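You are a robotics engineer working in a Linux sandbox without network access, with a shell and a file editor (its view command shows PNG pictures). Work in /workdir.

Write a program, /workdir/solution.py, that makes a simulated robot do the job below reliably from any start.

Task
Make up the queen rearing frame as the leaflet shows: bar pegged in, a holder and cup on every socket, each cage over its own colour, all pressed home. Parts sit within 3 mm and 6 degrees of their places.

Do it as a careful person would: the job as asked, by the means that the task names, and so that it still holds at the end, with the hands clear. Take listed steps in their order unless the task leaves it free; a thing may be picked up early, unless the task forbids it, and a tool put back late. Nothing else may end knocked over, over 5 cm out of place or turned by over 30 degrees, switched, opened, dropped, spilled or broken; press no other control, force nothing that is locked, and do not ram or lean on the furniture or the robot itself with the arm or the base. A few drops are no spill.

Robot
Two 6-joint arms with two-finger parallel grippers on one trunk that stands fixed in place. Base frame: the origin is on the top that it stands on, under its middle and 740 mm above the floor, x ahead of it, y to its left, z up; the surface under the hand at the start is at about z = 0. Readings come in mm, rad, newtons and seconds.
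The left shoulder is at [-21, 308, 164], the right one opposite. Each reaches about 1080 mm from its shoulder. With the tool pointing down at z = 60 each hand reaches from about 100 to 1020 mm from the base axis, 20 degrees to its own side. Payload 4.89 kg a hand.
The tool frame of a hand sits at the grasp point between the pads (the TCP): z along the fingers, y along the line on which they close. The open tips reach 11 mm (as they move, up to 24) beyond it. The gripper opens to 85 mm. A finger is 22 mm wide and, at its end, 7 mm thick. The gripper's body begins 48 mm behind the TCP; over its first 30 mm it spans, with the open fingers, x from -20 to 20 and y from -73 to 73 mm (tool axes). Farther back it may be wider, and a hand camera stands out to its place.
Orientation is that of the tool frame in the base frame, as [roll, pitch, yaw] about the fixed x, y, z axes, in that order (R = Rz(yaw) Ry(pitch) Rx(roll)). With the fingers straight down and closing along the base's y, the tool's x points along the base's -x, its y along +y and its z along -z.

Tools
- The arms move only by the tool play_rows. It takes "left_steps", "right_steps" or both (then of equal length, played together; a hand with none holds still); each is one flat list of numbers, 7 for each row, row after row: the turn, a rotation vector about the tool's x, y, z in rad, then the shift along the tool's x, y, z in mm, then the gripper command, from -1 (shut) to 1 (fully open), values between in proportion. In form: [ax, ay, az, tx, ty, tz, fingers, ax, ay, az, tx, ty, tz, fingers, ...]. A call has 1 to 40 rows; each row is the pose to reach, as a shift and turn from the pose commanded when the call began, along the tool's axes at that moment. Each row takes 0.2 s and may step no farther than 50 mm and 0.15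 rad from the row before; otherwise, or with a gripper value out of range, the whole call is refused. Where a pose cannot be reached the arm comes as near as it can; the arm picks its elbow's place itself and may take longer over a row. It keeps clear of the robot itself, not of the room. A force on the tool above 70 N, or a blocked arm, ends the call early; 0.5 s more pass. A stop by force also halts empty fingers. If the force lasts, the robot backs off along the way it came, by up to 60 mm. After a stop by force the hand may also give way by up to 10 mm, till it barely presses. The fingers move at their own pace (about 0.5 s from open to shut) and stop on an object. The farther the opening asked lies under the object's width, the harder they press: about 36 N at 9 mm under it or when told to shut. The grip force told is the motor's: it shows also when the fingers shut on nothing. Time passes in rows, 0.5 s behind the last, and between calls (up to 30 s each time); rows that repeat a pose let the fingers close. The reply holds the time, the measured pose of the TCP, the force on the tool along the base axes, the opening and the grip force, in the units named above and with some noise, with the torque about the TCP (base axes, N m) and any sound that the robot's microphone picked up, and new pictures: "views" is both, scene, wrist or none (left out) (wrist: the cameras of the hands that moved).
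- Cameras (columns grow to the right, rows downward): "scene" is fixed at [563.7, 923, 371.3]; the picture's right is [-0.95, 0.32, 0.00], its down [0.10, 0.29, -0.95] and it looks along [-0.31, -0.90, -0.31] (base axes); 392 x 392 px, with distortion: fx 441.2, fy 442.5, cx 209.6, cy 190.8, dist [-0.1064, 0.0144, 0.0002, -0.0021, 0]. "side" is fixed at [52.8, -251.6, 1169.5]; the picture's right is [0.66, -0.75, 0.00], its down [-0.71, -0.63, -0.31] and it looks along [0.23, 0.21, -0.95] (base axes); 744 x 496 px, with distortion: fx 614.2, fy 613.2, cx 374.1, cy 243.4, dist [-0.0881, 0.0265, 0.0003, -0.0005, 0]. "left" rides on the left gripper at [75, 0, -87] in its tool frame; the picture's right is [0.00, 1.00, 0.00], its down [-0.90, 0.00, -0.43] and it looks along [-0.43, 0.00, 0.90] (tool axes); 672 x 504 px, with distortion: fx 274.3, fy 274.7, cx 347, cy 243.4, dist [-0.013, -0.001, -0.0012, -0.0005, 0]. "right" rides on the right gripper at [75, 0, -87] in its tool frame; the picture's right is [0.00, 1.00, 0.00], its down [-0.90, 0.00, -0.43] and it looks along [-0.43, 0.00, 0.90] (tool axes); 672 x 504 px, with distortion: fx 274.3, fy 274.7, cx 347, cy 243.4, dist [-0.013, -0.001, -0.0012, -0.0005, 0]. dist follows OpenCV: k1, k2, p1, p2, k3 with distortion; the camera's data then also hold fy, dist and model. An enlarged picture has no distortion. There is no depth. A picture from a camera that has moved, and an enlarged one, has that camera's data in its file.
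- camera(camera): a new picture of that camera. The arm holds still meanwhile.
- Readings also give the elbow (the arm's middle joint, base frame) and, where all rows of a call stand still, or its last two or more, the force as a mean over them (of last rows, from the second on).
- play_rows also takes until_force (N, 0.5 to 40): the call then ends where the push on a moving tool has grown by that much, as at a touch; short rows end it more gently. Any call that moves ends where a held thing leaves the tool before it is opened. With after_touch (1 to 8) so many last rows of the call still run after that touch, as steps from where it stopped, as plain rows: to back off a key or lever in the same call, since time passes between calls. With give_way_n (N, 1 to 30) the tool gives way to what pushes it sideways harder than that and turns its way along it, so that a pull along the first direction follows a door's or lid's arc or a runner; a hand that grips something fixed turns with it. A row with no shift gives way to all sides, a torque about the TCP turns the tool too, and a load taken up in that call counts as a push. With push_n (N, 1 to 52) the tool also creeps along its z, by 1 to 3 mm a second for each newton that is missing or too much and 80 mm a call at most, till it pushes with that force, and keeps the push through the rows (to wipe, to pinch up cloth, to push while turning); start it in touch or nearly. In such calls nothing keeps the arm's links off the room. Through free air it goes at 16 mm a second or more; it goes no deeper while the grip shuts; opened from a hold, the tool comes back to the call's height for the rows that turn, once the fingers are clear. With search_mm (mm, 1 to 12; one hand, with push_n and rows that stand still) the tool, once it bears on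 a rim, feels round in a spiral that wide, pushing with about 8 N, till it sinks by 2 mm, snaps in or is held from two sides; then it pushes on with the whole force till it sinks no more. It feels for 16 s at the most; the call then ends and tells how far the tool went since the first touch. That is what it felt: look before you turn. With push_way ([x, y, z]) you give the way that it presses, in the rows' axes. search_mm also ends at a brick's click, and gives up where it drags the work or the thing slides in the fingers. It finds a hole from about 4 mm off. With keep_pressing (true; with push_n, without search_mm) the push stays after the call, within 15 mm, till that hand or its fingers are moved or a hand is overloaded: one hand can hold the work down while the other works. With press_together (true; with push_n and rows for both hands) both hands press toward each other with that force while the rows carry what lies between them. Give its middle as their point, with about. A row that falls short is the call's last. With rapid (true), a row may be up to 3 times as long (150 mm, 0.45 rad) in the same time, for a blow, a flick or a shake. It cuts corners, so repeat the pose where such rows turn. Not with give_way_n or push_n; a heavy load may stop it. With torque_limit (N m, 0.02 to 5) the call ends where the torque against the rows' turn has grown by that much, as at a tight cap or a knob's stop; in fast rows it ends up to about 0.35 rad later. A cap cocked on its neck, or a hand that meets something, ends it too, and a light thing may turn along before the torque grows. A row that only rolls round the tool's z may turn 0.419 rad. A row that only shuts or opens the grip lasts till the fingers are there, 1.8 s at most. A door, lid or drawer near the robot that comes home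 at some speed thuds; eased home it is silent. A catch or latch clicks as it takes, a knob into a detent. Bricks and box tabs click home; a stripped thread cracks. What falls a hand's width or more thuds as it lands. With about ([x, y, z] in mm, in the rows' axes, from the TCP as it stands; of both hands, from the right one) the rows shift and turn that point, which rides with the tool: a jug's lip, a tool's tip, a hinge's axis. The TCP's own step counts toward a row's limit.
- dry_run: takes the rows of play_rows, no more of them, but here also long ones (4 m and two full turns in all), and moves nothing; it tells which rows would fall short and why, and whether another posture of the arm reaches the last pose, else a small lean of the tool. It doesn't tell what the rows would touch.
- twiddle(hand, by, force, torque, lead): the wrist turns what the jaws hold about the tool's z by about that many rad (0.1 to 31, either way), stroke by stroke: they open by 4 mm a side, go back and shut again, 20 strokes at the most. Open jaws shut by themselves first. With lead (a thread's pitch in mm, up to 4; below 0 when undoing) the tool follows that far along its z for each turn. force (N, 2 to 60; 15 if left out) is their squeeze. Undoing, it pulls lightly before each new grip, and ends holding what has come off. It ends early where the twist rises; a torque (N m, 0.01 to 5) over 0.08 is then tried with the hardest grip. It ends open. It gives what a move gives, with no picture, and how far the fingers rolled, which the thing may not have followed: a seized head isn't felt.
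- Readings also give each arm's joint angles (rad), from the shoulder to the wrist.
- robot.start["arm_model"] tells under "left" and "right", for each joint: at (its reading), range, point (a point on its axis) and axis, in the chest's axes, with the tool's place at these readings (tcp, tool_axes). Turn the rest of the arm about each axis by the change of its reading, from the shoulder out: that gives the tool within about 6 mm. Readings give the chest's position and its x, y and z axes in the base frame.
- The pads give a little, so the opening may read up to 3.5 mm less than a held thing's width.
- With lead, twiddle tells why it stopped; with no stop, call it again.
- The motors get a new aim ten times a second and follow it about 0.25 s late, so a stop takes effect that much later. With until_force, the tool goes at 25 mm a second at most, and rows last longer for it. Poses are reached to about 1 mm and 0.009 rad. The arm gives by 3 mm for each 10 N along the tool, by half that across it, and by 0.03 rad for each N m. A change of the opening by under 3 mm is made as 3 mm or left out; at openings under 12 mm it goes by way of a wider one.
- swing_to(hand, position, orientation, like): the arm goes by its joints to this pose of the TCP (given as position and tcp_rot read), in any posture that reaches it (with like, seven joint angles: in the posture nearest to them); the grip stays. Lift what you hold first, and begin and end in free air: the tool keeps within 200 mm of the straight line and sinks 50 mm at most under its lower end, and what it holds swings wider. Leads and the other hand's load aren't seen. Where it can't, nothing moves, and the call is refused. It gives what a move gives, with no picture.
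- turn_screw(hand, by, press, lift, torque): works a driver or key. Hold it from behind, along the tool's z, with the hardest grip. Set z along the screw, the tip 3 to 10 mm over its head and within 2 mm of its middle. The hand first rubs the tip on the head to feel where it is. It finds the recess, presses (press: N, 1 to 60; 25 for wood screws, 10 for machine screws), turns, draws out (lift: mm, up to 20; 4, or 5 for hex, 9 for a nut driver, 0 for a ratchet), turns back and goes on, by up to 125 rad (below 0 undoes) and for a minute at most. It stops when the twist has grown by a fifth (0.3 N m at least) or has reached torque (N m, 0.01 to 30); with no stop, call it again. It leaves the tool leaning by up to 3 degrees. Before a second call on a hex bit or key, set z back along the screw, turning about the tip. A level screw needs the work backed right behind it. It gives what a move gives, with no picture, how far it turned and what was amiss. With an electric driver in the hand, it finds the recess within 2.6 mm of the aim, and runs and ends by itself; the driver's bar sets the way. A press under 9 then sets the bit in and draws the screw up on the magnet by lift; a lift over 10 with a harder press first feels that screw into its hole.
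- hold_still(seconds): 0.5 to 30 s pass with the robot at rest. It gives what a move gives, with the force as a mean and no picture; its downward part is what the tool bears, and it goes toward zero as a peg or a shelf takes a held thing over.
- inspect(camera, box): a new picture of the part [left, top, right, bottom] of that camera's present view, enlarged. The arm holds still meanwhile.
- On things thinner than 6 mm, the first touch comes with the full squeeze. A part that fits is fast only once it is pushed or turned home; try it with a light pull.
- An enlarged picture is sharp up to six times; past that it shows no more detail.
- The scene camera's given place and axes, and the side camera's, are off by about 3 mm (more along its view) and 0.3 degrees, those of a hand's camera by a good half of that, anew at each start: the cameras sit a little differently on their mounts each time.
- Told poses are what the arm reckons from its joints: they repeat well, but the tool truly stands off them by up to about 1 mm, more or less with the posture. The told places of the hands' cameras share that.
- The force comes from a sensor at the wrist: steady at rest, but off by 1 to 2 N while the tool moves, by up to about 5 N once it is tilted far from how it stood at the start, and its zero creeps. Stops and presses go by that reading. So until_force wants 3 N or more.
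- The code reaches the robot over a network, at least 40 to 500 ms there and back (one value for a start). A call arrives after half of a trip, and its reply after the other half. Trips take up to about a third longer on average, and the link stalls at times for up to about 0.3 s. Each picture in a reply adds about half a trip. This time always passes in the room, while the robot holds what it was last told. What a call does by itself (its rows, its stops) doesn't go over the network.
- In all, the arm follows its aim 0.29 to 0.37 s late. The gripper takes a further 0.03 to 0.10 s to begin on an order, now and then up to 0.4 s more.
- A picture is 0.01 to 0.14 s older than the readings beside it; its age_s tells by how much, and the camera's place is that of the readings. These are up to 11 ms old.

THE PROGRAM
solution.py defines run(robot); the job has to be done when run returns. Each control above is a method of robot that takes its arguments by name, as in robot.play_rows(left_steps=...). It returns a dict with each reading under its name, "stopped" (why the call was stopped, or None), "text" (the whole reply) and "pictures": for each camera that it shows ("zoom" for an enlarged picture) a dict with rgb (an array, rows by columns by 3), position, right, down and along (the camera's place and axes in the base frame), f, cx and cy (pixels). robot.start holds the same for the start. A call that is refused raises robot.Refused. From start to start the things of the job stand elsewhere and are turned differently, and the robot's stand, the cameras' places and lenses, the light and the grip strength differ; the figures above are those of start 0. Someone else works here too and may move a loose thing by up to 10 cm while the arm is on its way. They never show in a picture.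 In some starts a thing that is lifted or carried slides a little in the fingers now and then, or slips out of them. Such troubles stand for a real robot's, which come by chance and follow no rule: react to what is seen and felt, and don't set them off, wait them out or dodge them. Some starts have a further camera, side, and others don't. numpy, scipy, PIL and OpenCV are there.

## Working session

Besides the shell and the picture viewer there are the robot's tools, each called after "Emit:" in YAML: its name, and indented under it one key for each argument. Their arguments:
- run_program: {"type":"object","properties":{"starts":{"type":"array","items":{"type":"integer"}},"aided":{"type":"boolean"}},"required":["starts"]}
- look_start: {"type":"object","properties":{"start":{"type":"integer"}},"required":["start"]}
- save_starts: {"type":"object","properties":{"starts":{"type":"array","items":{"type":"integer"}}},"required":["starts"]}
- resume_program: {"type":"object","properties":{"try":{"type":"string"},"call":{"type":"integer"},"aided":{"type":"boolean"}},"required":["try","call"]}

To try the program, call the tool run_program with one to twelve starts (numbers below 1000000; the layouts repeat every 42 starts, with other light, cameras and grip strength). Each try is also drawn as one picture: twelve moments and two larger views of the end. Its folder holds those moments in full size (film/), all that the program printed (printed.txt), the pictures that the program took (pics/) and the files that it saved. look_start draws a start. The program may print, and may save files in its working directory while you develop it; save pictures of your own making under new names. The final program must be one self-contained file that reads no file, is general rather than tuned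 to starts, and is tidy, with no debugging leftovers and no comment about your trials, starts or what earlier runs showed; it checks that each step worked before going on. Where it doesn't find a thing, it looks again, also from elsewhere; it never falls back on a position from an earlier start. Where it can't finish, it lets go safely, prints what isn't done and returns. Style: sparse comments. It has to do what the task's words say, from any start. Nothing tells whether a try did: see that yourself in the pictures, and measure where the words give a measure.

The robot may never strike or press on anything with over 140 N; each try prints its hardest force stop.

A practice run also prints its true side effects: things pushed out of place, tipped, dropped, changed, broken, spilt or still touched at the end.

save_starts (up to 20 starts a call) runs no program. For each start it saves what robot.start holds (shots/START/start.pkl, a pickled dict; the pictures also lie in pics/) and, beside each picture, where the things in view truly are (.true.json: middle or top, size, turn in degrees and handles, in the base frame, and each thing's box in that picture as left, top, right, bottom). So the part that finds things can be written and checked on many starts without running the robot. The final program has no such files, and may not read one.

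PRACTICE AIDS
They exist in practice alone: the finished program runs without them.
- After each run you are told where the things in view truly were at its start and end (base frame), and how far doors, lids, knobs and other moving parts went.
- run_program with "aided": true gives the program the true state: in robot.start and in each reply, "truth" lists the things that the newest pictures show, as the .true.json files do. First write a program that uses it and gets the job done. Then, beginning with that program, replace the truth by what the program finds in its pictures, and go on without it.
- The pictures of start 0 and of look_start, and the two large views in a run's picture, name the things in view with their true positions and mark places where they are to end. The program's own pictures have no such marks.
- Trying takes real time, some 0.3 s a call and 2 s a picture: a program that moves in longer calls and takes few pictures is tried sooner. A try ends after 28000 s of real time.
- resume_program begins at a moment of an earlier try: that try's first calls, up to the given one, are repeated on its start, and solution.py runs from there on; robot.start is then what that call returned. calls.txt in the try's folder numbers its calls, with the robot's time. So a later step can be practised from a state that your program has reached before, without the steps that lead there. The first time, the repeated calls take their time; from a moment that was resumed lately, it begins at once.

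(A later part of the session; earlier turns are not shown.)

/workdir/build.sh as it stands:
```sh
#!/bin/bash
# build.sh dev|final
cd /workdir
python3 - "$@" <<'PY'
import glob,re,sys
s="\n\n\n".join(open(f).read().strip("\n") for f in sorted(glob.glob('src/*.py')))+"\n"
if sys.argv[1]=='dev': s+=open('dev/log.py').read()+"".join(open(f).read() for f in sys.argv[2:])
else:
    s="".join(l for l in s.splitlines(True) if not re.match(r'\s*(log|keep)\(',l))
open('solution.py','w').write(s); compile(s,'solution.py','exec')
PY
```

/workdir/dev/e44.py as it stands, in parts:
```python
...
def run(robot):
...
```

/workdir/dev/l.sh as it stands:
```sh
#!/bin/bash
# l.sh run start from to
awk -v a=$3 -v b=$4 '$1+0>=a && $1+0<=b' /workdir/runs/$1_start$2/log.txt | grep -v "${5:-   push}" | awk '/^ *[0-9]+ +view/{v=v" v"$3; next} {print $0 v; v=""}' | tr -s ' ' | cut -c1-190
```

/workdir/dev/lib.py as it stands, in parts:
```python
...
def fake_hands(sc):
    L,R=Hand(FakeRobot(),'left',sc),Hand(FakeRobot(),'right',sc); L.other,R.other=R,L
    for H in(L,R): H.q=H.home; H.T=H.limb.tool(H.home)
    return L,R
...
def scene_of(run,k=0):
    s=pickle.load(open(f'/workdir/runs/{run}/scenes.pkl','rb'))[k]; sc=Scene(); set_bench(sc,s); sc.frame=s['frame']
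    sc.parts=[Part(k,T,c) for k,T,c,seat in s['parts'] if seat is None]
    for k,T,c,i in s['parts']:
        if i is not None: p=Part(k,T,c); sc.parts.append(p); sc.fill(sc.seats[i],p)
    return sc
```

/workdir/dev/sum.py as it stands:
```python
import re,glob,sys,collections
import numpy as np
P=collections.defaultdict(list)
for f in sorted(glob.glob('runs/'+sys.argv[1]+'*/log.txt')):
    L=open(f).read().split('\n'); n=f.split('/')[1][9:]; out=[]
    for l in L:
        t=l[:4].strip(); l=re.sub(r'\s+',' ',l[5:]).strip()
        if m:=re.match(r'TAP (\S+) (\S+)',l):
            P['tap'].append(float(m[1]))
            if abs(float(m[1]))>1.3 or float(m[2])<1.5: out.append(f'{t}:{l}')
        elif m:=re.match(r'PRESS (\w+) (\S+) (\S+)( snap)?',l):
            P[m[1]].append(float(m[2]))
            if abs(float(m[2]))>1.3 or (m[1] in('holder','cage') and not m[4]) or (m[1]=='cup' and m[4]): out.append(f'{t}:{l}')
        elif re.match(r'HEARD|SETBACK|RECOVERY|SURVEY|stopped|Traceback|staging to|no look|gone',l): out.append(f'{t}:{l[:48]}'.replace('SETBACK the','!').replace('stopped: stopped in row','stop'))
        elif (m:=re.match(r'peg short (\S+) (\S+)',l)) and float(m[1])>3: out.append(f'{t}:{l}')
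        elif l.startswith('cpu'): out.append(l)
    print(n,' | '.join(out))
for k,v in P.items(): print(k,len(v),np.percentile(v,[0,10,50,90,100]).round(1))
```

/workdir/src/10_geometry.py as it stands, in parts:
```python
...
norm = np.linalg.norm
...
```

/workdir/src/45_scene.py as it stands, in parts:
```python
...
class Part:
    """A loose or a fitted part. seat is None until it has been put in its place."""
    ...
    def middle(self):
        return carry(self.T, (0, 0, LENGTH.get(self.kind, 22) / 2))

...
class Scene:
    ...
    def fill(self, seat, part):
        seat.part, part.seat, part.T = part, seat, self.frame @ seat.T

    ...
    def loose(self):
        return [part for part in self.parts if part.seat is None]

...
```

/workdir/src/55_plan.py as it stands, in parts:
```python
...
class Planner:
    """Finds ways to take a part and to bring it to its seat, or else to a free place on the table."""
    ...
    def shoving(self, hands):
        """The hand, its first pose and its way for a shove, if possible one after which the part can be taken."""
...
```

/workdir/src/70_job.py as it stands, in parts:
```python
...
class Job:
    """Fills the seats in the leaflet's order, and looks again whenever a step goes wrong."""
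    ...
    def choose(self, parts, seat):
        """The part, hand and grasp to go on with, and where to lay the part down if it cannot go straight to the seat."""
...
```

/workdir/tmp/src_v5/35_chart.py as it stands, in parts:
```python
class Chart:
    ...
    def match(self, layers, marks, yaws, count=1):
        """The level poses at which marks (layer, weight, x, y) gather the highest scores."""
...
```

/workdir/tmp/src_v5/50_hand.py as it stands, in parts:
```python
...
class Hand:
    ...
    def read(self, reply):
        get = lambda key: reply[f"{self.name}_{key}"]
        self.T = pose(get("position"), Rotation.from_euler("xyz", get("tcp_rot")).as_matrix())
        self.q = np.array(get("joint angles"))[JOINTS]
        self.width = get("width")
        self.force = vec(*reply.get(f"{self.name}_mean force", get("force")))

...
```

Emit:
resume_program:
  try: "041_start29"
  call: 143
  aided: true

```text
start 29: the program ran to its end; ended at 869 s after 274 calls; force stops 0; side effects: queen bar was dropped, not set down; picture: runs/047_start29/film.png
truly, at the start (base frame, mm): rearing frame middle [320.0, -120.0, 41.0], turned -90.0 degrees; cell bar middle [441.0, 292.0, 19.0], turned 62.0 degrees; locking peg middle [258.0, 103.0, 17.0], turned 39.0 degrees; locking peg middle [421.0, 120.0, 15.0], turned 116.0 degrees; cell cup middle [252.0, -359.0, 17.0], turned -67.0 degrees; cell cup middle [325.0, -451.0, 17.0], turned -14.0 degrees; cell cup middle [288.0, -356.0, 17.0], turned 90.0 degrees; cell cup middle [417.0, -441.0, 17.0], turned 57.0 degrees; cell cup middle [297.0, -417.0, 17.0], turned -39.0 degrees; cup holder middle [65.0, 275.0, 8.0], turned -32.0 degrees; queen cage middle [277.0, -554.0, 20.0], turned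 3.0 degrees; queen cage middle [460.0, -368.0, 20.0], turned 176.0 degrees; cup holder middle [188.0, 6.0, 8.0], turned 149.0 degrees; queen cage middle [422.0, -151.0, 12.0], turned 89.0 degrees; cup holder middle [194.0, 178.0, 16.0], turned 180.0 degrees; queen cage middle [275.0, -501.0, 20.0], turned -13.0 degrees
truly, at the end (base frame, mm): rearing frame middle [320.0, -120.0, 41.0], turned -90.0 degrees; cell bar middle [449.0, 240.0, 19.0], turned 77.0 degrees; locking peg middle [258.0, 103.0, 17.0], turned 39.0 degrees; locking peg middle [477.0, 129.0, 10.0], turned 27.0 degrees; cell cup middle [252.0, -359.0, 17.0], turned -67.0 degrees; cell cup middle [325.0, -451.0, 17.0], turned -14.0 degrees; cell cup middle [288.0, -356.0, 17.0], turned 90.0 degrees; cell cup middle [417.0, -441.0, 17.0], turned 57.0 degrees; cell cup middle [297.0, -417.0, 17.0], turned -39.0 degrees; cup holder middle [65.0, 275.0, 8.0], turned -32.0 degrees; queen cage middle [277.0, -554.0, 20.0], turned 3.0 degrees; cup holder middle [168.0, 263.0, 8.0], turned -130.0 degrees; queen cage middle [460.0, -368.0, 20.0], turned 176.0 degrees; cup holder middle [188.0, 6.0, 8.0], turned 149.0 degrees; queen cage middle [422.0, -151.0, 12.0], turned 89.0 degrees; cup holder middle [194.0, 176.0, 16.0], turned -94.0 degrees
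```

```bash
cd /workdir && dev/l.sh 047 29 0 9999 "follow\|push\|direct\|pick" | cut -c1-150
```

```text
 320 grip [-0.1 -0. -0.4] 19.80 [-0.5 0.6 0.8]
 329 HEARD thud
 332 TRUE [([404.0, 258.0, 18.0], 90, 79.0)] call 18
 336 bar [414. 256.2 16.7] [-1. 0.2 0.1] 0.73 v2 v3
 354 bar [415. 256.3 17.5] [-1. 0.2 0. ] v4 v5
 354 staging 18.49
 386 grip [-0.2 -0. 0.2] 21.80 [-0.1 1. -0.4]
 388 staging to [398.2 264.7 42.8] [-0.9 -0.1 -0.5]
 412 bar [385.9 261.6 6.9] [0. 0. 1.] 0.70 v8 v9
 425 bar [386.2 261.7 7.6] [ 0. -0. 1.] v10 v11
 425 TRUE after [([387.0, 261.0, 19.0], 0, 80.0)]
 454 grip [-0.1 0. 0.3] 19.80 [-0.7 0.1 -0. ]
 464 HEARD thud
 466 TRUE [([521.0, 230.0, 11.0], 0, 79.0)] call 78
 470 gone peg [420.4 120. 14.4] v14
 470 bar [520.6 230.5 -1.5] [-0. 0. 1.] 0.66 v15
 480 bar [520.2 230.8 -0.7] [ 0. -0. 1.] v16 v17
 487 patch orange [446. 125.] 275 [('cup', 0.31, 0.99), ('peg', 0.61, 0.74)] v18 v19
 487 -> peg [438.8 130.4 15.4] [ 0.8 -0.6 -0. ]
 487 TRUE after [([521.0, 230.0, 11.0], 0, 79.0)]
 510 grip [ 0. -0. 0.] 19.80 [-0.9 0.5 0. ]
 511 tilt failed no free way for the left arm
 519 HEARD thud
 521 TRUE [([387.0, 257.0, 18.0], 90, 79.0)] call 104
 525 bar [396. 255.5 15.5] [-1. 0.2 0.1] 0.68 v22 v23
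 542 bar [397. 255.6 17.1] [-1. 0.2 0. ] v24 v25
 542 staging 20.37
 575 grip [ 0.3 0. -0. ] 22.10 [-1.4 0.7 1.3]
 577 staging to [399.9 260.3 42. ] [-0.9 -0.1 -0.5]
 601 bar [386.8 259.1 6.4] [ 0.1 -0. 1. ] 0.67 v28 v29
 614 bar [386.8 259.6 7.3] [ 0. -0. 1.] v30 v31
 614 TRUE after [([388.0, 259.0, 19.0], 0, 79.0)]
 642 grip [ 0.4 -0. -0.6] 20.50 [-0.1 0.8 1.2]
 652 HEARD thud
 654 TRUE [([435.0, 247.0, 19.0], 0, 78.0)] call 163
 658 gone peg [438.8 130.4 15.4] v34
 658 bar [436.7 246.8 6.7] [-0. 0. 1.] 0.54 v35
 676 bar [435.1 247.4 7.1] [ 0. -0. 1.] v36 v37
 687 patch orange [479. 126.] 254 [('cup', 0.29, 0.97), ('peg', 0.45, 0.77)] v38 v39
 687 -> peg [477.3 128.9 12.9] [ 0.5 -0.9 -0. ]
 687 TRUE after [([435.0, 247.0, 19.0], 0, 78.0)]
 714 grip [0.5 0. 0.1] 19.80 [ 0.4 0.1 -0.2]
 724 HEARD thud
 726 TRUE [([394.0, 255.0, 18.0], 90, 79.0)] call 193
 730 bar [404.2 253.4 17. ] [-1. 0.2 0. ] 0.59 v42 v43
 745 bar [404.4 253.5 17.8] [-1. 0.2 0. ] v44 v45
 745 staging 20.43
 768 grip [ 0.2 0. -0.1] 22.10 [-0.1 0.9 0.7]
 770 staging to [387.4 262.1 42.9] [-0.9 -0.1 -0.5]
 795 bar [374.7 259.4 8.2] [0. 0. 1.] 0.68 v48 v49
 808 bar [374.7 259.5 8.9] [0. 0. 1.] v50 v51
 808 TRUE after [([375.0, 259.0, 21.0], 1, 80.0)]
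 834 grip [-0.1 -0. -0. ] 19.80 [-0.8 0.4 0.6]
 843 HEARD thud
 846 TRUE [([449.0, 240.0, 19.0], 0, 77.0)] call 249
 850 bar [448.1 240.5 6.7] [ 0. -0. 1.] 0.69 v54 v55
 860 bar [448.1 240.6 7.9] [ 0. -0. 1.] v56 v57
 868 patch white [403. -20.] 100 [('holder', 0.0, 0.0), ('cage', 0.0, 0.0)] v58 v59
 868 TRUE after [([449.0, 240.0, 19.0], 0, 77.0)]
```

```bash
cd /workdir && nproc && free -m | head -2 && cat > tmp/t53.py <<'E'
import os; os.environ['OMP_NUM_THREADS']='1'; os.environ['OPENBLAS_NUM_THREADS']='1'
exec(open('/workdir/dev/lib.py').read())
import time
runs={}
for f in sorted(glob.glob('runs/029*/scenes.pkl')+glob.glob('runs/03[012]*/scenes.pkl')+glob.glob('runs/041*/scenes.pkl')): run=f.split('/')[1]; runs[int(run.split('start')[1])]=run
k,n=map(int,sys.argv[1:3])
for i in sorted(runs)[k::n]:
    sc=scene_of(runs[i],0); job=Job.__new__(Job); job.scene=sc; job.hands=fake_hands(sc); out=[]; t=time.time()
    for seat in sc.seats:
        parts=sorted([p for p in sc.loose() if (p.kind,p.colour)==(seat.kind,seat.colour)],key=lambda p:norm(p.middle-sc.frame[:3,3]))
        if not parts: out.append('-'); p=Part(seat.kind,np.eye(4),seat.colour); sc.parts.append(p)
        else:
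            p,h,g,r=job.choose(parts,seat)
            if h is None:
                p=parts[0]; s=Planner(sc,p).shoving(job.hands); out.append(f'[{p} {p.middle.round()} {p.T[:3,2].round(1)} shove={s[0] is not None}]')
            else: out.append('d' if r is None else 's')
        sc.fill(seat,p)
    print(i,''.join(out),int(time.time()-t),flush=True)
E
N=$(nproc); for k in $(seq 0 $((N-1))); do python3 tmp/t53.py $k $N > tmp/t53_$k.txt 2>&1 & done; wait; cat tmp/t53_*.txt | sort -n
```

```text
2
               total        used        free      shared  buff/cache   available
Mem:            3984         311        3720          13         153        3672
Still running in the background as job /tmp/bash_jobs.1000/d6797aa0b9c6 (pid 3297).
```

```bash
cd /workdir && sleep 300; cat tmp/t53_*.txt | sort -n; ls /tmp/bash_jobs.1000/d6797aa0b9c6
```

```text
0 ddddssssdddddddddd 87
1 dddddddsdddddddddd 61
2 dddddsssdddddddddd 73
3 dddddsssddddd-ddsd 84
4 dddsssssdddddddddd 92
5 ddddssssddddddddsd 90
6 dddddsssddddddddsd 89
7 ddddddssdddddddddd 64
8 dddddsssddddsdddsd 112
9 dddddsssddddssssds 142
10 dddddddsddddsddddd 83
11 dddddddsdddddd-ddd 64
12 dddddsssddddsddddd 102
13 ddddddssddddddddsd 81
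14 ddsddddsdddddsdddd 73
15 ddsddsssddddddddds 83
16 ddddsss-dddddddddd 78
17 dddddsssdddddddddd 83
18 ddddssssdddddddsdd 111
19 ddddddssddddddsdsd 101
20 ddddddssdddddddddd 80
21 ddddddssdddddddsdd 84
22 dddddddsdddddddddd 70
23 ddddddssdddddddsdd 87
24 ddddddssddddddddsd 86
25 dddddddsdddddddssd 91
27 dddddddsddddddddsd 83
28 dddddddddddddddddd 72
29 dddddsssdddddddddd 82
30 ddddddssdddddddddd 91
31 dddddsssddddssdddd 113
32 ddddddssdddddddddd 83
pid
stderr
stdout
waiter
```

```bash
cd /workdir && sleep 330; cat tmp/t53_*.txt | sort -n | tail -9; ls /tmp/bash_jobs.1000/d6797aa0b9c6; ./build.sh dev
```

```text
30 ddddddssdddddddddd 91
31 dddddsssddddssdddd 113
32 ddddddssdddddddddd 83
33 dd-ddds-ddddsddsdd 100
34 ddddssssddddsddsdd 160
35 ddddssssdddddddddd 103
36 dddddsssddddddsddd 93
37 ddddssssddddssdddd 114
38 dddddddsddddsddddd 132
pid
stderr
stdout
waiter
```

```bash
cd /workdir && sleep 150; cat tmp/t53_*.txt | sort -n | tail -3; pkill -f t53.py; python3 - <<'E'
s=open('/workdir/dev/sum.py').read()
s=s.replace("""        if m:=re.match(r'TAP (\\S+) (\\S+)',l):
            P['tap'].append(float(m[1]))
            if abs(float(m[1]))>1.3 or float(m[2])<1.5: out.append(f'{t}:{l}')
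""","""        if m:=re.match(r'PINCH \\w+ (\\S+) (\\S+)',l): out.append(f'{t}:pinch {m[1][:3]}/{m[2][:3]}')
        elif l.startswith('TRUE PEGS'): pegs=re.findall(r'\\], (\\d+)\\)',l)
        elif l.startswith('survey: frame') or l.startswith('SHOVE'): out.append(f'{t}:{l[:6]}')
""").replace("out=[]\n","out=[]; pegs=''\n").replace("print(n,' | '.join(out))","print(n,' | '.join(out),pegs)").replace("staging to|","")
open('/workdir/dev/sum.py','w').write(s)
E
```

```text
39 dddddsssdddddddsdd 114
40 ddddddssdddddddddd 87
41 ddddddssdddddddssd 122
```

Emit:
run_program:
  starts: [71,74,77,79,42,44,45,48,50,54,75]
  aided: true

```text
start 71: the program ran to its end; ended at 2503 s after 1353 calls; force stops 0; side effects: none; picture: runs/048_start71/film.png
truly, at the start (base frame, mm): rearing frame middle [320.0, -120.0, 41.0], turned -90.0 degrees; cell bar middle [441.0, 292.0, 19.0], turned 62.0 degrees; locking peg middle [258.0, 103.0, 17.0], turned 39.0 degrees; locking peg middle [421.0, 120.0, 15.0], turned 116.0 degrees; cell cup middle [252.0, -359.0, 17.0], turned -67.0 degrees; cell cup middle [325.0, -451.0, 17.0], turned -14.0 degrees; cell cup middle [288.0, -356.0, 17.0], turned 90.0 degrees; cell cup middle [417.0, -441.0, 17.0], turned 57.0 degrees; cell cup middle [297.0, -417.0, 17.0], turned -39.0 degrees; cup holder middle [65.0, 275.0, 8.0], turned -32.0 degrees; queen cage middle [277.0, -554.0, 20.0], turned 3.0 degrees; cup holder middle [168.0, 263.0, 8.0], turned -130.0 degrees; queen cage middle [460.0, -368.0, 20.0], turned 176.0 degrees; cup holder middle [188.0, 6.0, 8.0], turned 149.0 degrees; queen cage middle [422.0, -151.0, 12.0], turned 89.0 degrees; cup holder middle [194.0, 178.0, 16.0], turned 180.0 degrees
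truly, at the end (base frame, mm): rearing frame middle [321.0, -121.0, 41.0], turned -90.0 degrees; cell bar middle [321.0, -121.0, 61.0], turned -90.0 degrees; locking peg middle [314.0, 1.0, 66.0], turned -90.0 degrees; locking peg middle [312.0, -243.0, 66.0], turned -90.0 degrees; cell cup middle [320.0, -165.0, 88.0], turned -118.0 degrees; cell cup middle [321.0, -78.0, 88.0], turned -28.0 degrees; cell cup middle [321.0, -33.0, 88.0], turned 120.0 degrees; cell cup middle [320.0, -121.0, 88.0], turned 81.0 degrees; cup holder middle [321.0, -77.0, 76.0], turned -66.0 degrees; queen cage middle [321.0, -33.0, 99.0], turned -174.0 degrees; cup holder middle [321.0, -121.0, 76.0], turned -138.0 degrees; queen cage middle [321.0, -77.0, 99.0], turned 3.0 degrees; cup holder middle [320.0, -165.0, 76.0], turned -60.0 degrees; queen cage middle [321.0, -121.0, 99.0], turned 15.0 degrees; cup holder middle [320.0, -209.0, 76.0], turned 54.0 degrees; queen cage middle [320.0, -165.0, 99.0], turned 149.0 degrees
the cage on green: the green cage is not where it was; looking again
The frame is made up.

start 74: the program ran to its end; ended at 2662 s after 1387 calls; force stops 0; side effects: none; picture: runs/048_start74/film.png
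truly, at the start (base frame, mm): rearing frame middle [348.0, 155.0, 41.0], turned 161.0 degrees; cell bar middle [506.0, 385.0, 19.0], turned 10.0 degrees; locking peg middle [532.0, 520.0, 7.0], turned 5.0 degrees; locking peg middle [544.0, 452.0, 10.0], turned -81.0 degrees; cell cup middle [316.0, -36.0, 17.0], turned -37.0 degrees; cell cup middle [414.0, -310.0, 17.0], turned -91.0 degrees; cell cup middle [332.0, -293.0, 17.0], turned -151.0 degrees; cell cup middle [302.0, -167.0, 17.0], turned -54.0 degrees; cell cup middle [373.0, -291.0, 17.0], turned 42.0 degrees; cup holder middle [250.0, 524.0, 16.0], turned 39.0 degrees; queen cage middle [381.0, -127.0, 20.0], turned -118.0 degrees; cup holder middle [176.0, 484.0, 8.0], turned 76.0 degrees; queen cage middle [464.0, -215.0, 20.0], turned -105.0 degrees; cup holder middle [201.0, 457.0, 8.0], turned -16.0 degrees; queen cage middle [496.0, -24.0, 17.0], turned 30.0 degrees; cup holder middle [246.0, 327.0, 16.0], turned -30.0 degrees
truly, at the end (base frame, mm): rearing frame middle [346.0, 154.0, 41.0], turned 161.0 degrees; cell bar middle [345.0, 154.0, 61.0], turned 161.0 degrees; locking peg middle [232.0, 200.0, 66.0], turned 161.0 degrees; locking peg middle [463.0, 122.0, 66.0], turned 161.0 degrees; cell cup middle [262.0, 182.0, 88.0], turned -70.0 degrees; cell cup middle [387.0, 140.0, 88.0], turned 10.0 degrees; cell cup middle [345.0, 154.0, 88.0], turned -93.0 degrees; cell cup middle [428.0, 126.0, 88.0], turned -128.0 degrees; cell cup middle [304.0, 168.0, 88.0], turned 90.0 degrees; cup holder middle [262.0, 182.0, 76.0], turned -58.0 degrees; queen cage middle [429.0, 126.0, 99.0], turned -54.0 degrees; cup holder middle [428.0, 126.0, 76.0], turned 153.0 degrees; queen cage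 middle [387.0, 140.0, 99.0], turned -29.0 degrees; cup holder middle [304.0, 168.0, 76.0], turned 135.0 degrees; queen cage middle [345.0, 154.0, 99.0], turned 68.0 degrees; cup holder middle [387.0, 140.0, 76.0], turned 72.0 degrees
the holder on yellow: the holder is not where it was; looking again
the cup on green: the cup is not in the fingers; looking again
the cup on white: the cup lies a little differently; looking again
the cup on white: the cup lies a little differently; looking again
the cage on green: the green cage is not in the fingers; looking again
The frame is made up.

start 77: the program ran to its end; ended at 2216 s after 1255 calls; force stops 0; side effects: none; picture: runs/048_start77/film.png
truly, at the start (base frame, mm): rearing frame middle [308.0, 143.0, 41.0], turned 161.0 degrees; cell bar middle [513.0, 500.0, 19.0], turned -97.0 degrees; locking peg middle [367.0, 357.0, 15.0], turned -70.0 degrees; locking peg middle [337.0, 416.0, 15.0], turned 139.0 degrees; cell cup middle [510.0, -93.0, 17.0], turned -9.0 degrees; cell cup middle [472.0, -175.0, 17.0], turned -52.0 degrees; cell cup middle [349.0, -146.0, 17.0], turned -53.0 degrees; cell cup middle [373.0, -222.0, 17.0], turned 41.0 degrees; cell cup middle [520.0, -261.0, 17.0], turned -63.0 degrees; cup holder middle [244.0, 521.0, 16.0], turned -57.0 degrees; queen cage middle [305.0, -205.0, 20.0], turned -85.0 degrees; cup holder middle [219.0, 567.0, 11.0], turned -174.0 degrees; queen cage middle [411.0, -389.0, 12.0], turned -46.0 degrees; cup holder middle [125.0, 287.0, 8.0], turned -28.0 degrees; queen cage middle [405.0, 33.0, 12.0], turned -105.0 degrees; cup holder middle [283.0, 268.0, 8.0], turned 73.0 degrees
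truly, at the end (base frame, mm): rearing frame middle [306.0, 142.0, 41.0], turned 161.0 degrees; cell bar middle [305.0, 142.0, 61.0], turned 161.0 degrees; locking peg middle [423.0, 109.0, 66.0], turned 161.0 degrees; locking peg middle [192.0, 189.0, 66.0], turned 161.0 degrees; cell cup middle [264.0, 157.0, 88.0], turned 77.0 degrees; cell cup middle [305.0, 142.0, 88.0], turned 33.0 degrees; cell cup middle [222.0, 171.0, 88.0], turned -60.0 degrees; cell cup middle [347.0, 128.0, 88.0], turned -57.0 degrees; cell cup middle [388.0, 114.0, 88.0], turned 176.0 degrees; cup holder middle [222.0, 171.0, 76.0], turned 57.0 degrees; queen cage middle [388.0, 114.0, 99.0], turned -48.0 degrees; cup holder middle [388.0, 114.0, 76.0], turned 26.0 degrees; queen cage middle [347.0, 128.0, 99.0], turned -118.0 degrees; cup holder middle [347.0, 128.0, 76.0], turned 9.0 degrees; queen cage middle [305.0, 142.0, 99.0], turned 114.0 degrees; cup holder middle [264.0, 157.0, 76.0], turned 85.0 degrees
the holder on yellow: the left hand fell short; looking again
The frame is made up.

start 79: the program ran to its end; ended at 3464 s after 1438 calls; force stops 0; side effects: none; picture: runs/048_start79/film.png
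truly, at the start (base frame, mm): rearing frame middle [412.0, 138.0, 41.0], turned -91.0 degrees; cell bar middle [392.0, 587.0, 11.0], turned -1.0 degrees; locking peg middle [523.0, 488.0, 15.0], turned -44.0 degrees; locking peg middle [413.0, 429.0, 15.0], turned 146.0 degrees; cell cup middle [378.0, -269.0, 17.0], turned 97.0 degrees; cell cup middle [304.0, -148.0, 17.0], turned -117.0 degrees; cell cup middle [339.0, -105.0, 17.0], turned -45.0 degrees; cell cup middle [484.0, -295.0, 17.0], turned -131.0 degrees; cell cup middle [240.0, -354.0, 6.0], turned 24.0 degrees; cup holder middle [208.0, 529.0, 8.0], turned -32.0 degrees; queen cage middle [482.0, -238.0, 20.0], turned 154.0 degrees; cup holder middle [192.0, 482.0, 8.0], turned 40.0 degrees; queen cage middle [498.0, -180.0, 20.0], turned 153.0 degrees; cup holder middle [135.0, 293.0, 8.0], turned 26.0 degrees; queen cage middle [371.0, -55.0, 20.0], turned 68.0 degrees; cup holder middle [253.0, 325.0, 16.0], turned 91.0 degrees
truly, at the end (base frame, mm): rearing frame middle [414.0, 136.0, 41.0], turned -90.0 degrees; cell bar middle [414.0, 136.0, 61.0], turned -91.0 degrees; locking peg middle [405.0, 14.0, 66.0], turned -90.0 degrees; locking peg middle [407.0, 259.0, 66.0], turned -90.0 degrees; cell cup middle [414.0, 136.0, 88.0], turned 48.0 degrees; cell cup middle [413.0, 92.0, 88.0], turned 176.0 degrees; cell cup middle [413.0, 48.0, 88.0], turned -31.0 degrees; cell cup middle [415.0, 180.0, 88.0], turned 179.0 degrees; cell cup middle [415.0, 224.0, 88.0], turned 33.0 degrees; cup holder middle [413.0, 48.0, 76.0], turned -166.0 degrees; queen cage middle [415.0, 224.0, 99.0], turned -3.0 degrees; cup holder middle [415.0, 224.0, 76.0], turned -146.0 degrees; queen cage middle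 [414.0, 180.0, 99.0], turned 33.0 degrees; cup holder middle [414.0, 136.0, 76.0], turned -36.0 degrees; queen cage middle [414.0, 136.0, 99.0], turned 158.0 degrees; cup holder middle [413.0, 92.0, 76.0], turned 67.0 degrees
the holder on white: the holder is not where it was; looking again
The frame is made up.

start 42: the program ran to its end; ended at 2498 s after 1294 calls; force stops 0; side effects: none; picture: runs/048_start42/film.png
truly, at the start (base frame, mm): rearing frame middle [426.0, 26.0, 41.0], turned -93.0 degrees; cell bar middle [465.0, 335.0, 19.0], turned -90.0 degrees; locking peg middle [359.0, 218.0, 15.0], turned -66.0 degrees; locking peg middle [363.0, 399.0, 15.0], turned 93.0 degrees; cell cup middle [363.0, -285.0, 17.0], turned 75.0 degrees; cell cup middle [495.0, -372.0, 17.0], turned -14.0 degrees; cell cup middle [418.0, -333.0, 17.0], turned 64.0 degrees; cell cup middle [397.0, -287.0, 17.0], turned 36.0 degrees; cell cup middle [339.0, -169.0, 17.0], turned -104.0 degrees; cup holder middle [298.0, 412.0, 16.0], turned 66.0 degrees; queen cage middle [498.0, -259.0, 20.0], turned -166.0 degrees; cup holder middle [178.0, 407.0, 8.0], turned -113.0 degrees; queen cage middle [222.0, -428.0, 11.0], turned -124.0 degrees; cup holder middle [293.0, 257.0, 16.0], turned 12.0 degrees; queen cage middle [501.0, -167.0, 20.0], turned -99.0 degrees; cup holder middle [219.0, 232.0, 8.0], turned -172.0 degrees
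truly, at the end (base frame, mm): rearing frame middle [427.0, 25.0, 41.0], turned -93.0 degrees; cell bar middle [428.0, 25.0, 61.0], turned -93.0 degrees; locking peg middle [425.0, 148.0, 66.0], turned -93.0 degrees; locking peg middle [414.0, -97.0, 66.0], turned -93.0 degrees; cell cup middle [427.0, 25.0, 88.0], turned -120.0 degrees; cell cup middle [432.0, 113.0, 88.0], turned 26.0 degrees; cell cup middle [430.0, 69.0, 88.0], turned -47.0 degrees; cell cup middle [426.0, -18.0, 88.0], turned 34.0 degrees; cell cup middle [423.0, -62.0, 88.0], turned -78.0 degrees; cup holder middle [423.0, -63.0, 76.0], turned 41.0 degrees; queen cage middle [432.0, 113.0, 99.0], turned 153.0 degrees; cup holder middle [432.0, 113.0, 76.0], turned 59.0 degrees; queen cage middle [430.0, 69.0, 99.0], turned -115.0 degrees; cup holder middle [427.0, 25.0, 76.0], turned 75.0 degrees; queen cage middle [428.0, 25.0, 99.0], turned 53.0 degrees; cup holder middle [430.0, 69.0, 76.0], turned -173.0 degrees
the cage on green: the green cage is not where it was; looking again
The frame is made up.

start 44: the program ran to its end; ended at 2456 s after 1227 calls; force stops 0; side effects: none; picture: runs/048_start44/film.png
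truly, at the start (base frame, mm): rearing frame middle [309.0, 125.0, 41.0], turned 41.0 degrees; cell bar middle [465.0, 435.0, 19.0], turned -90.0 degrees; locking peg middle [357.0, 347.0, 15.0], turned -149.0 degrees; locking peg middle [351.0, 588.0, 10.0], turned -32.0 degrees; cell cup middle [474.0, -174.0, 17.0], turned 72.0 degrees; cell cup middle [495.0, -98.0, 17.0], turned 115.0 degrees; cell cup middle [534.0, -184.0, 9.0], turned -128.0 degrees; cell cup middle [375.0, -112.0, 17.0], turned 22.0 degrees; cup holder middle [212.0, 558.0, 8.0], turned 175.0 degrees; queen cage middle [481.0, -298.0, 20.0], turned 166.0 degrees; cup holder middle [228.0, 517.0, 11.0], turned 134.0 degrees; queen cage middle [488.0, -132.0, 20.0], turned -118.0 degrees; cup holder middle [247.0, 385.0, 16.0], turned 36.0 degrees; queen cage middle [363.0, -64.0, 20.0], turned -139.0 degrees; cup holder middle [255.0, 420.0, 16.0], turned 115.0 degrees; queen cage middle [339.0, -161.0, 20.0], turned -119.0 degrees
truly, at the end (base frame, mm): rearing frame middle [308.0, 127.0, 41.0], turned 41.0 degrees; cell bar middle [308.0, 126.0, 61.0], turned 41.0 degrees; locking peg middle [221.0, 41.0, 66.0], turned 41.0 degrees; locking peg middle [405.0, 201.0, 66.0], turned 40.0 degrees; cell cup middle [308.0, 126.0, 88.0], turned 112.0 degrees; cell cup middle [341.0, 154.0, 88.0], turned -165.0 degrees; cell cup middle [241.0, 68.0, 88.0], turned 55.0 degrees; cell cup middle [274.0, 97.0, 88.0], turned -122.0 degrees; cup holder middle [375.0, 184.0, 76.0], turned -115.0 degrees; queen cage middle [242.0, 69.0, 99.0], turned -113.0 degrees; cup holder middle [242.0, 68.0, 76.0], turned 121.0 degrees; queen cage middle [275.0, 97.0, 99.0], turned -67.0 degrees; cup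 holder middle [275.0, 97.0, 76.0], turned 69.0 degrees; queen cage middle [308.0, 126.0, 99.0], turned -27.0 degrees; cup holder middle [341.0, 155.0, 76.0], turned 80.0 degrees; queen cage middle [341.0, 155.0, 99.0], turned -59.0 degrees
the peg at the white end: the right arm did not arrive: it fell short; looking again
the peg at the white end: the right arm did not arrive: it fell short; looking again
The frame is made up.

start 45: the program ran to its end; ended at 3348 s after 1531 calls; force stops 0; side effects: none; picture: runs/048_start45/film.png
truly, at the start (base frame, mm): rearing frame middle [366.0, -65.0, 41.0], turned 158.0 degrees; cell bar middle [465.0, 235.0, 19.0], turned -90.0 degrees; locking peg middle [376.0, 234.0, 15.0], turned -111.0 degrees; locking peg middle [339.0, 183.0, 15.0], turned -78.0 degrees; cell cup middle [421.0, -347.0, 17.0], turned -32.0 degrees; cell cup middle [418.0, -467.0, 17.0], turned 27.0 degrees; cell cup middle [464.0, -414.0, 17.0], turned 161.0 degrees; cell cup middle [464.0, -482.0, 17.0], turned 159.0 degrees; cell cup middle [443.0, -516.0, 17.0], turned -120.0 degrees; cup holder middle [96.0, 287.0, 8.0], turned -119.0 degrees; queen cage middle [313.0, -418.0, 20.0], turned -58.0 degrees; cup holder middle [288.0, 308.0, 16.0], turned 14.0 degrees; queen cage middle [339.0, -327.0, 20.0], turned 133.0 degrees; cup holder middle [176.0, 75.0, 8.0], turned -93.0 degrees; queen cage middle [443.0, -265.0, 20.0], turned -175.0 degrees; cup holder middle [241.0, 134.0, 16.0], turned 139.0 degrees
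truly, at the end (base frame, mm): rearing frame middle [362.0, -67.0, 41.0], turned 156.0 degrees; cell bar middle [361.0, -67.0, 61.0], turned 156.0 degrees; locking peg middle [476.0, -109.0, 66.0], turned 157.0 degrees; locking peg middle [253.0, -12.0, 66.0], turned 156.0 degrees; cell cup middle [281.0, -32.0, 88.0], turned 149.0 degrees; cell cup middle [361.0, -67.0, 88.0], turned -134.0 degrees; cell cup middle [321.0, -50.0, 88.0], turned 38.0 degrees; cell cup middle [401.0, -85.0, 88.0], turned -75.0 degrees; cell cup middle [442.0, -102.0, 88.0], turned 45.0 degrees; cup holder middle [442.0, -102.0, 76.0], turned 0.0 degrees; queen cage middle [442.0, -102.0, 99.0], turned -35.0 degrees; cup holder middle [401.0, -85.0, 76.0], turned 109.0 degrees; queen cage middle [402.0, -84.0, 99.0], turned 2.0 degrees; cup holder middle [361.0, -67.0, 76.0], turned 36.0 degrees; queen cage middle [361.0, -67.0, 99.0], turned -44.0 degrees; cup holder middle [281.0, -32.0, 76.0], turned 64.0 degrees
the peg at the white end: the peg is not in the fingers; looking again
the peg at the white end: the peg does not go through its holes; looking again
the peg at the white end: the peg is not in its place; looking again
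The frame is made up.

start 48: the program ran to its end; ended at 2645 s after 1349 calls; force stops 0; side effects: none; picture: runs/048_start48/film.png
truly, at the start (base frame, mm): rearing frame middle [370.0, 124.0, 41.0], turned -87.0 degrees; cell bar middle [465.0, 435.0, 19.0], turned -90.0 degrees; locking peg middle [531.0, 413.0, 15.0], turned -97.0 degrees; locking peg middle [416.0, 560.0, 15.0], turned 35.0 degrees; cell cup middle [309.0, -156.0, 17.0], turned -110.0 degrees; cell cup middle [494.0, -210.0, 17.0], turned 138.0 degrees; cell cup middle [493.0, -265.0, 17.0], turned -11.0 degrees; cell cup middle [402.0, -228.0, 17.0], turned -112.0 degrees; cell cup middle [464.0, -95.0, 17.0], turned -7.0 degrees; cup holder middle [237.0, 515.0, 16.0], turned 175.0 degrees; queen cage middle [363.0, -204.0, 20.0], turned 66.0 degrees; cup holder middle [277.0, 508.0, 16.0], turned -56.0 degrees; queen cage middle [380.0, -315.0, 19.0], turned 124.0 degrees; cup holder middle [179.0, 433.0, 8.0], turned -172.0 degrees; queen cage middle [490.0, 182.0, 12.0], turned -100.0 degrees; cup holder middle [248.0, 356.0, 16.0], turned -111.0 degrees
truly, at the end (base frame, mm): rearing frame middle [373.0, 123.0, 41.0], turned -87.0 degrees; cell bar middle [373.0, 123.0, 61.0], turned -87.0 degrees; locking peg middle [359.0, 245.0, 66.0], turned -87.0 degrees; locking peg middle [371.0, 1.0, 66.0], turned -88.0 degrees; cell cup middle [375.0, 79.0, 88.0], turned -62.0 degrees; cell cup middle [370.0, 167.0, 88.0], turned -106.0 degrees; cell cup middle [368.0, 210.0, 88.0], turned -126.0 degrees; cell cup middle [372.0, 122.0, 88.0], turned -168.0 degrees; cell cup middle [377.0, 35.0, 88.0], turned 37.0 degrees; cup holder middle [377.0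, 35.0, 76.0], turned 52.0 degrees; queen cage middle [368.0, 211.0, 99.0], turned -24.0 degrees; cup holder middle [368.0, 211.0, 76.0], turned 95.0 degrees; queen cage middle [370.0, 167.0, 99.0], turned 5.0 degrees; cup holder middle [370.0, 167.0, 76.0], turned 34.0 degrees; queen cage middle [373.0, 123.0, 99.0], turned 31.0 degrees; cup holder middle [375.0, 79.0, 76.0], turned 79.0 degrees
The frame is made up.

start 50: the program ran to its end; ended at 2795 s after 1312 calls; force stops 0; side effects: none; picture: runs/048_start50/film.png
truly, at the start (base frame, mm): rearing frame middle [254.0, -15.0, 41.0], turned 11.0 degrees; cell bar middle [449.0, 297.0, 19.0], turned 86.0 degrees; locking peg middle [370.0, 446.0, 15.0], turned 180.0 degrees; locking peg middle [307.0, 209.0, 15.0], turned -18.0 degrees; cell cup middle [324.0, -223.0, 17.0], turned 116.0 degrees; cell cup middle [503.0, -291.0, 9.0], turned 78.0 degrees; cell cup middle [457.0, -326.0, 17.0], turned -34.0 degrees; cell cup middle [447.0, -276.0, 17.0], turned 116.0 degrees; cell cup middle [549.0, -225.0, 9.0], turned 71.0 degrees; cup holder middle [210.0, 468.0, 16.0], turned -5.0 degrees; queen cage middle [318.0, -343.0, 20.0], turned 175.0 degrees; cup holder middle [173.0, 366.0, 8.0], turned 45.0 degrees; queen cage middle [520.0, -214.0, 12.0], turned -156.0 degrees; cup holder middle [189.0, 299.0, 16.0], turned -54.0 degrees; queen cage middle [446.0, -54.0, 12.0], turned 72.0 degrees; cup holder middle [109.0, 226.0, 8.0], turned 63.0 degrees
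truly, at the end (base frame, mm): rearing frame middle [254.0, -12.0, 41.0], turned 11.0 degrees; cell bar middle [254.0, -13.0, 61.0], turned 11.0 degrees; locking peg middle [375.0, 3.0, 66.0], turned 11.0 degrees; locking peg middle [136.0, -43.0, 66.0], turned 10.0 degrees; cell cup middle [340.0, 3.0, 88.0], turned -108.0 degrees; cell cup middle [167.0, -29.0, 88.0], turned -133.0 degrees; cell cup middle [210.0, -21.0, 88.0], turned 178.0 degrees; cell cup middle [297.0, -4.0, 88.0], turned 10.0 degrees; cell cup middle [253.0, -13.0, 88.0], turned 168.0 degrees; cup holder middle [210.0, -21.0, 76.0], turned 34.0 degrees; queen cage middle [167.0, -29.0, 99.0], turned 135.0 degrees; cup holder middle [167.0, -29.0, 76.0], turned -36.0 degrees; queen cage middle [210.0, -21.0, 99.0], turned -31.0 degrees; cup holder middle [253.0, -13.0, 76.0], turned 33.0 degrees; queen cage middle [254.0, -13.0, 99.0], turned 131.0 degrees; cup holder middle [297.0, -5.0, 76.0], turned 10.0 degrees
the holder on white: the holder is not where it was; looking again
The frame is made up.

start 54: the program ran to its end; ended at 2161 s after 1203 calls; force stops 0; side effects: none; picture: runs/048_start54/film.png
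truly, at the start (base frame, mm): rearing frame middle [369.0, 121.0, 41.0], turned 176.0 degrees; cell bar middle [531.0, 503.0, 18.0], turned -76.0 degrees; locking peg middle [365.0, 364.0, 15.0], turned 180.0 degrees; locking peg middle [350.0, 553.0, 15.0], turned -85.0 degrees; cell cup middle [351.0, -56.0, 17.0], turned -162.0 degrees; cell cup middle [570.0, -149.0, 6.0], turned 119.0 degrees; cell cup middle [311.0, -107.0, 17.0], turned 67.0 degrees; cell cup middle [462.0, -206.0, 17.0], turned 98.0 degrees; cell cup middle [385.0, -245.0, 17.0], turned -167.0 degrees; cup holder middle [258.0, 544.0, 16.0], turned -45.0 degrees; queen cage middle [498.0, -365.0, 12.0], turned 119.0 degrees; cup holder middle [175.0, 492.0, 8.0], turned -152.0 degrees; queen cage middle [502.0, -202.0, 20.0], turned 173.0 degrees; cup holder middle [261.0, 273.0, 11.0], turned -92.0 degrees; queen cage middle [403.0, -77.0, 20.0], turned 148.0 degrees; cup holder middle [272.0, 426.0, 16.0], turned -43.0 degrees
truly, at the end (base frame, mm): rearing frame middle [367.0, 120.0, 41.0], turned 176.0 degrees; cell bar middle [367.0, 120.0, 61.0], turned 176.0 degrees; locking peg middle [490.0, 119.0, 66.0], turned 176.0 degrees; locking peg middle [246.0, 136.0, 66.0], turned 176.0 degrees; cell cup middle [279.0, 126.0, 88.0], turned 180.0 degrees; cell cup middle [455.0, 115.0, 88.0], turned 61.0 degrees; cell cup middle [323.0, 123.0, 88.0], turned 95.0 degrees; cell cup middle [367.0, 120.0, 88.0], turned 113.0 degrees; cell cup middle [411.0, 117.0, 88.0], turned -151.0 degrees; cup holder middle [279.0, 126.0, 76.0], turned 74.0 degrees; queen cage middle [455.0, 115.0, 99.0], turned 90.0 degrees; cup holder middle [323.0, 123.0, 76.0], turned 86.0 degrees; queen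 cage middle [411.0, 118.0, 99.0], turned -29.0 degrees; cup holder middle [455.0, 115.0, 76.0], turned 44.0 degrees; queen cage middle [367.0, 120.0, 99.0], turned 114.0 degrees; cup holder middle [411.0, 118.0, 76.0], turned 65.0 degrees
the cage on blue: the blue cage is not where it was; looking again
The frame is made up.

start 75: the program ran to its end; ended at 2990 s after 1352 calls; force stops 0; side effects: none; picture: runs/048_start75/film.png
truly, at the start (base frame, mm): rearing frame middle [337.0, -67.0, 41.0], turned -90.0 degrees; cell bar middle [315.0, 374.0, 19.0], turned 2.0 degrees; locking peg middle [399.0, 173.0, 15.0], turned 114.0 degrees; locking peg middle [392.0, 305.0, 15.0], turned -46.0 degrees; cell cup middle [349.0, -544.0, 9.0], turned 128.0 degrees; cell cup middle [324.0, -364.0, 17.0], turned -171.0 degrees; cell cup middle [265.0, -346.0, 17.0], turned 169.0 degrees; cell cup middle [416.0, -455.0, 17.0], turned -51.0 degrees; cell cup middle [303.0, -319.0, 17.0], turned 92.0 degrees; cup holder middle [128.0, 314.0, 11.0], turned 176.0 degrees; queen cage middle [369.0, -374.0, 20.0], turned -143.0 degrees; cup holder middle [44.0, 262.0, 8.0], turned 58.0 degrees; queen cage middle [269.0, -451.0, 20.0], turned -82.0 degrees; cup holder middle [32.0, 84.0, 8.0], turned 133.0 degrees; queen cage middle [406.0, -246.0, 19.0], turned 98.0 degrees; queen cage middle [376.0, -423.0, 20.0], turned 37.0 degrees
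truly, at the end (base frame, mm): rearing frame middle [289.0, -81.0, 41.0], turned -92.0 degrees; cell bar middle [289.0, -81.0, 61.0], turned -91.0 degrees; locking peg middle [284.0, 41.0, 66.0], turned -92.0 degrees; locking peg middle [278.0, -203.0, 66.0], turned -92.0 degrees; cell cup middle [291.0, 6.0, 88.0], turned -112.0 degrees; cell cup middle [289.0, -81.0, 88.0], turned -35.0 degrees; cell cup middle [288.0, -126.0, 88.0], turned 175.0 degrees; cell cup middle [290.0, -38.0, 88.0], turned 108.0 degrees; cell cup middle [287.0, -169.0, 88.0], turned 165.0 degrees; cup holder middle [292.0, 7.0, 76.0], turned 76.0 degrees; queen cage middle [292.0, 7.0, 99.0], turned -20.0 degrees; queen cage middle [291.0, -37.0, 99.0], turned 139.0 degrees; queen cage middle [289.0, -81.0, 99.0], turned -33.0 degrees; queen cage middle [288.0, -125.0, 99.0], turned 164.0 degrees; queen cage middle [287.0, -169.0, 99.0], turned -19.0 degrees; queen rearing fittings board middle [281.0, -375.0, 10.0], turned -90.0 degrees
The frame is made up.
```

```bash
cd /workdir; python3 dev/sum.py 048; awk '/ frame \[/{s=$0; gsub(/[\[\]]/," ",s); split(s,a," "); if (a[3]*a[3]+a[4]*a[4]>6 && $2=="frame") print FILENAME, $0}' runs/048_*/log.txt | tr -s ' ' | cut -c6-100
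```

```text
42 34:survey | 459:pinch 1.6/2.2 | 1762:! green cage is not where it was | 1969:stop 8 (right hand): the forc | 2302:pinch 0.2/0 | 2348:pinch 1.8/2.2 | 2420:pinch 1.7/0 | cpu 420.22 MB 267 ['3', '2']
44 39:survey | 419:! right arm did not arrive: it fell sh | 432:! right arm did not arrive: it fell sh | 481:peg short 41.46 0 | 2240:pinch 0.5/0 | 2275:pinch 1.6/2.2 | 2345:pinch 1.5/2.2 | cpu 391.99 MB 268 ['3', '2']
45 47:survey | 97:SURVEY ! right camera's pictures of th | 155:survey | 579:! peg is not in the fingers | 696:peg short 39.70 0 | 712:peg short 39.75 -1.50 | 728:peg short 39.47 1.50 | 744:peg short 39.97 -3 | 760:peg short 40.17 3 | 763:! peg does not go through its holes | 874:pinch 8/2.2 | 878:! peg is not in its place | 1051:pinch 1.8/2.2 | 1100:pinch -0./0 | 2014:PRESS cup -1.70 49.40 | 2119:PRESS cup -1.40 49.40 | 2222:PRESS cup -1.40 49.40 | 2318:PRESS cup -1.50 49.00 | 2692:stop 10 (right hand): the for | 2967:stop 11 (right hand): the for | 3093:pinch 0.1/0 | 3134:pinch 1.4/2.2 | 3269:pinch 0.5/0 | cpu 444.12 MB 262 ['2', '3']
48 38:survey | 488:pinch 1.4/2.2 | 601:pinch 1.5/2.2 | 1140:stop 9 (left hand): the force | 1432:PRESS cup -1.60 49.80 | 1516:PRESS cup -1.50 49.70 | 1602:PRESS cup -1.50 48.10 | 1699:PRESS cup -2.20 48.40 | 2282:pinch 0.4/0 | 2313:pinch 0.3/0 | 2346:pinch 1.1/0 | 2406:pinch 0.4/0 | 2493:pinch 2.0/2.2 | cpu 433.23 MB 267 ['3', '2']
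50 42:survey | 562:pinch 2.2/2.2 | 1254:! holder is not where it was | 2634:pinch 2.1/2.2 | 2706:pinch 0.4/0 | cpu 468.31 MB 268 ['3', '3']
54 32:survey | 1485:! blue cage is not where it was | 1963:pinch 1.6/2.2 | 2031:pinch 2.2/2.2 | cpu 350.92 MB 265 ['3', '3']
71 34:survey | 826:stop 6 (left hand): the force | 1032:stop 7 (left hand): the force | 1224:survey | 1736:PRESS cup -1.70 49.00 | 1841:! green cage is not where it was | 2264:pinch 0.3/0 | 2298:pinch 1.5/2.2 | 2427:pinch 0.3/0 | cpu 401.88 MB 269 ['2', '2']
74 34:survey | 493:pinch 1.5/2.2 | 988:! holder is not where it was | 1322:! cup is not in the fingers | 1417:PRESS cup -1.60 49.60 | 1634:survey | 1673:no look at [ 117.2 -357.3 14. ] | 1720:! cup lies a little differently | 1755:! cup lies a little differently | 2028:! green cage is not in the fingers | 2540:pinch 1.4/2.2 | 2598:pinch 1.5/0 | cpu 538.81 MB 267 ['2', '2']
75 44:survey | 91:SURVEY ! right camera's pictures of th | 145:survey | 673:pinch 1.4/2.2 | 2642:pinch 1.6/0 | 2738:pinch 1.6/2.2 | 2811:pinch 1.6/0 | 2900:pinch 0.2/0 | cpu 475.63 MB 264 ['2', '3']
77 31:survey | 509:pinch 1.5/2.2 | 1007:! left hand fell short | 1446:PRESS cup -1.40 49.50 | 1989:stop 11 (right hand): the for | 2095:pinch 0.2/0 | 2153:pinch 1.8/2.2 | cpu 330.78 MB 270 ['3', '3']
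79 52:survey | 634:pinch 0.1/0 | 1445:! holder is not where it was | 3086:pinch 1.5/2.2 | 3156:pinch 0.1/0 | 3337:pinch 1.5/2.2 | 3428:pinch 1.5/0 | cpu 528.94 MB 262 ['3', '2']
bar 11 [-0.2 -0.2  0.1  0.2  0.5]
holder 55 [-0.6 -0.2  0.1  0.6  0.7]
cup 55 [-2.2 -1.5 -1.  -0.5 -0.3]
cage 55 [-0.4 -0.1  0.3  0.8  1.1]
048_start45/log.txt 843 frame [ 4.2 -0.8 0.3] -0.12 0.76
```

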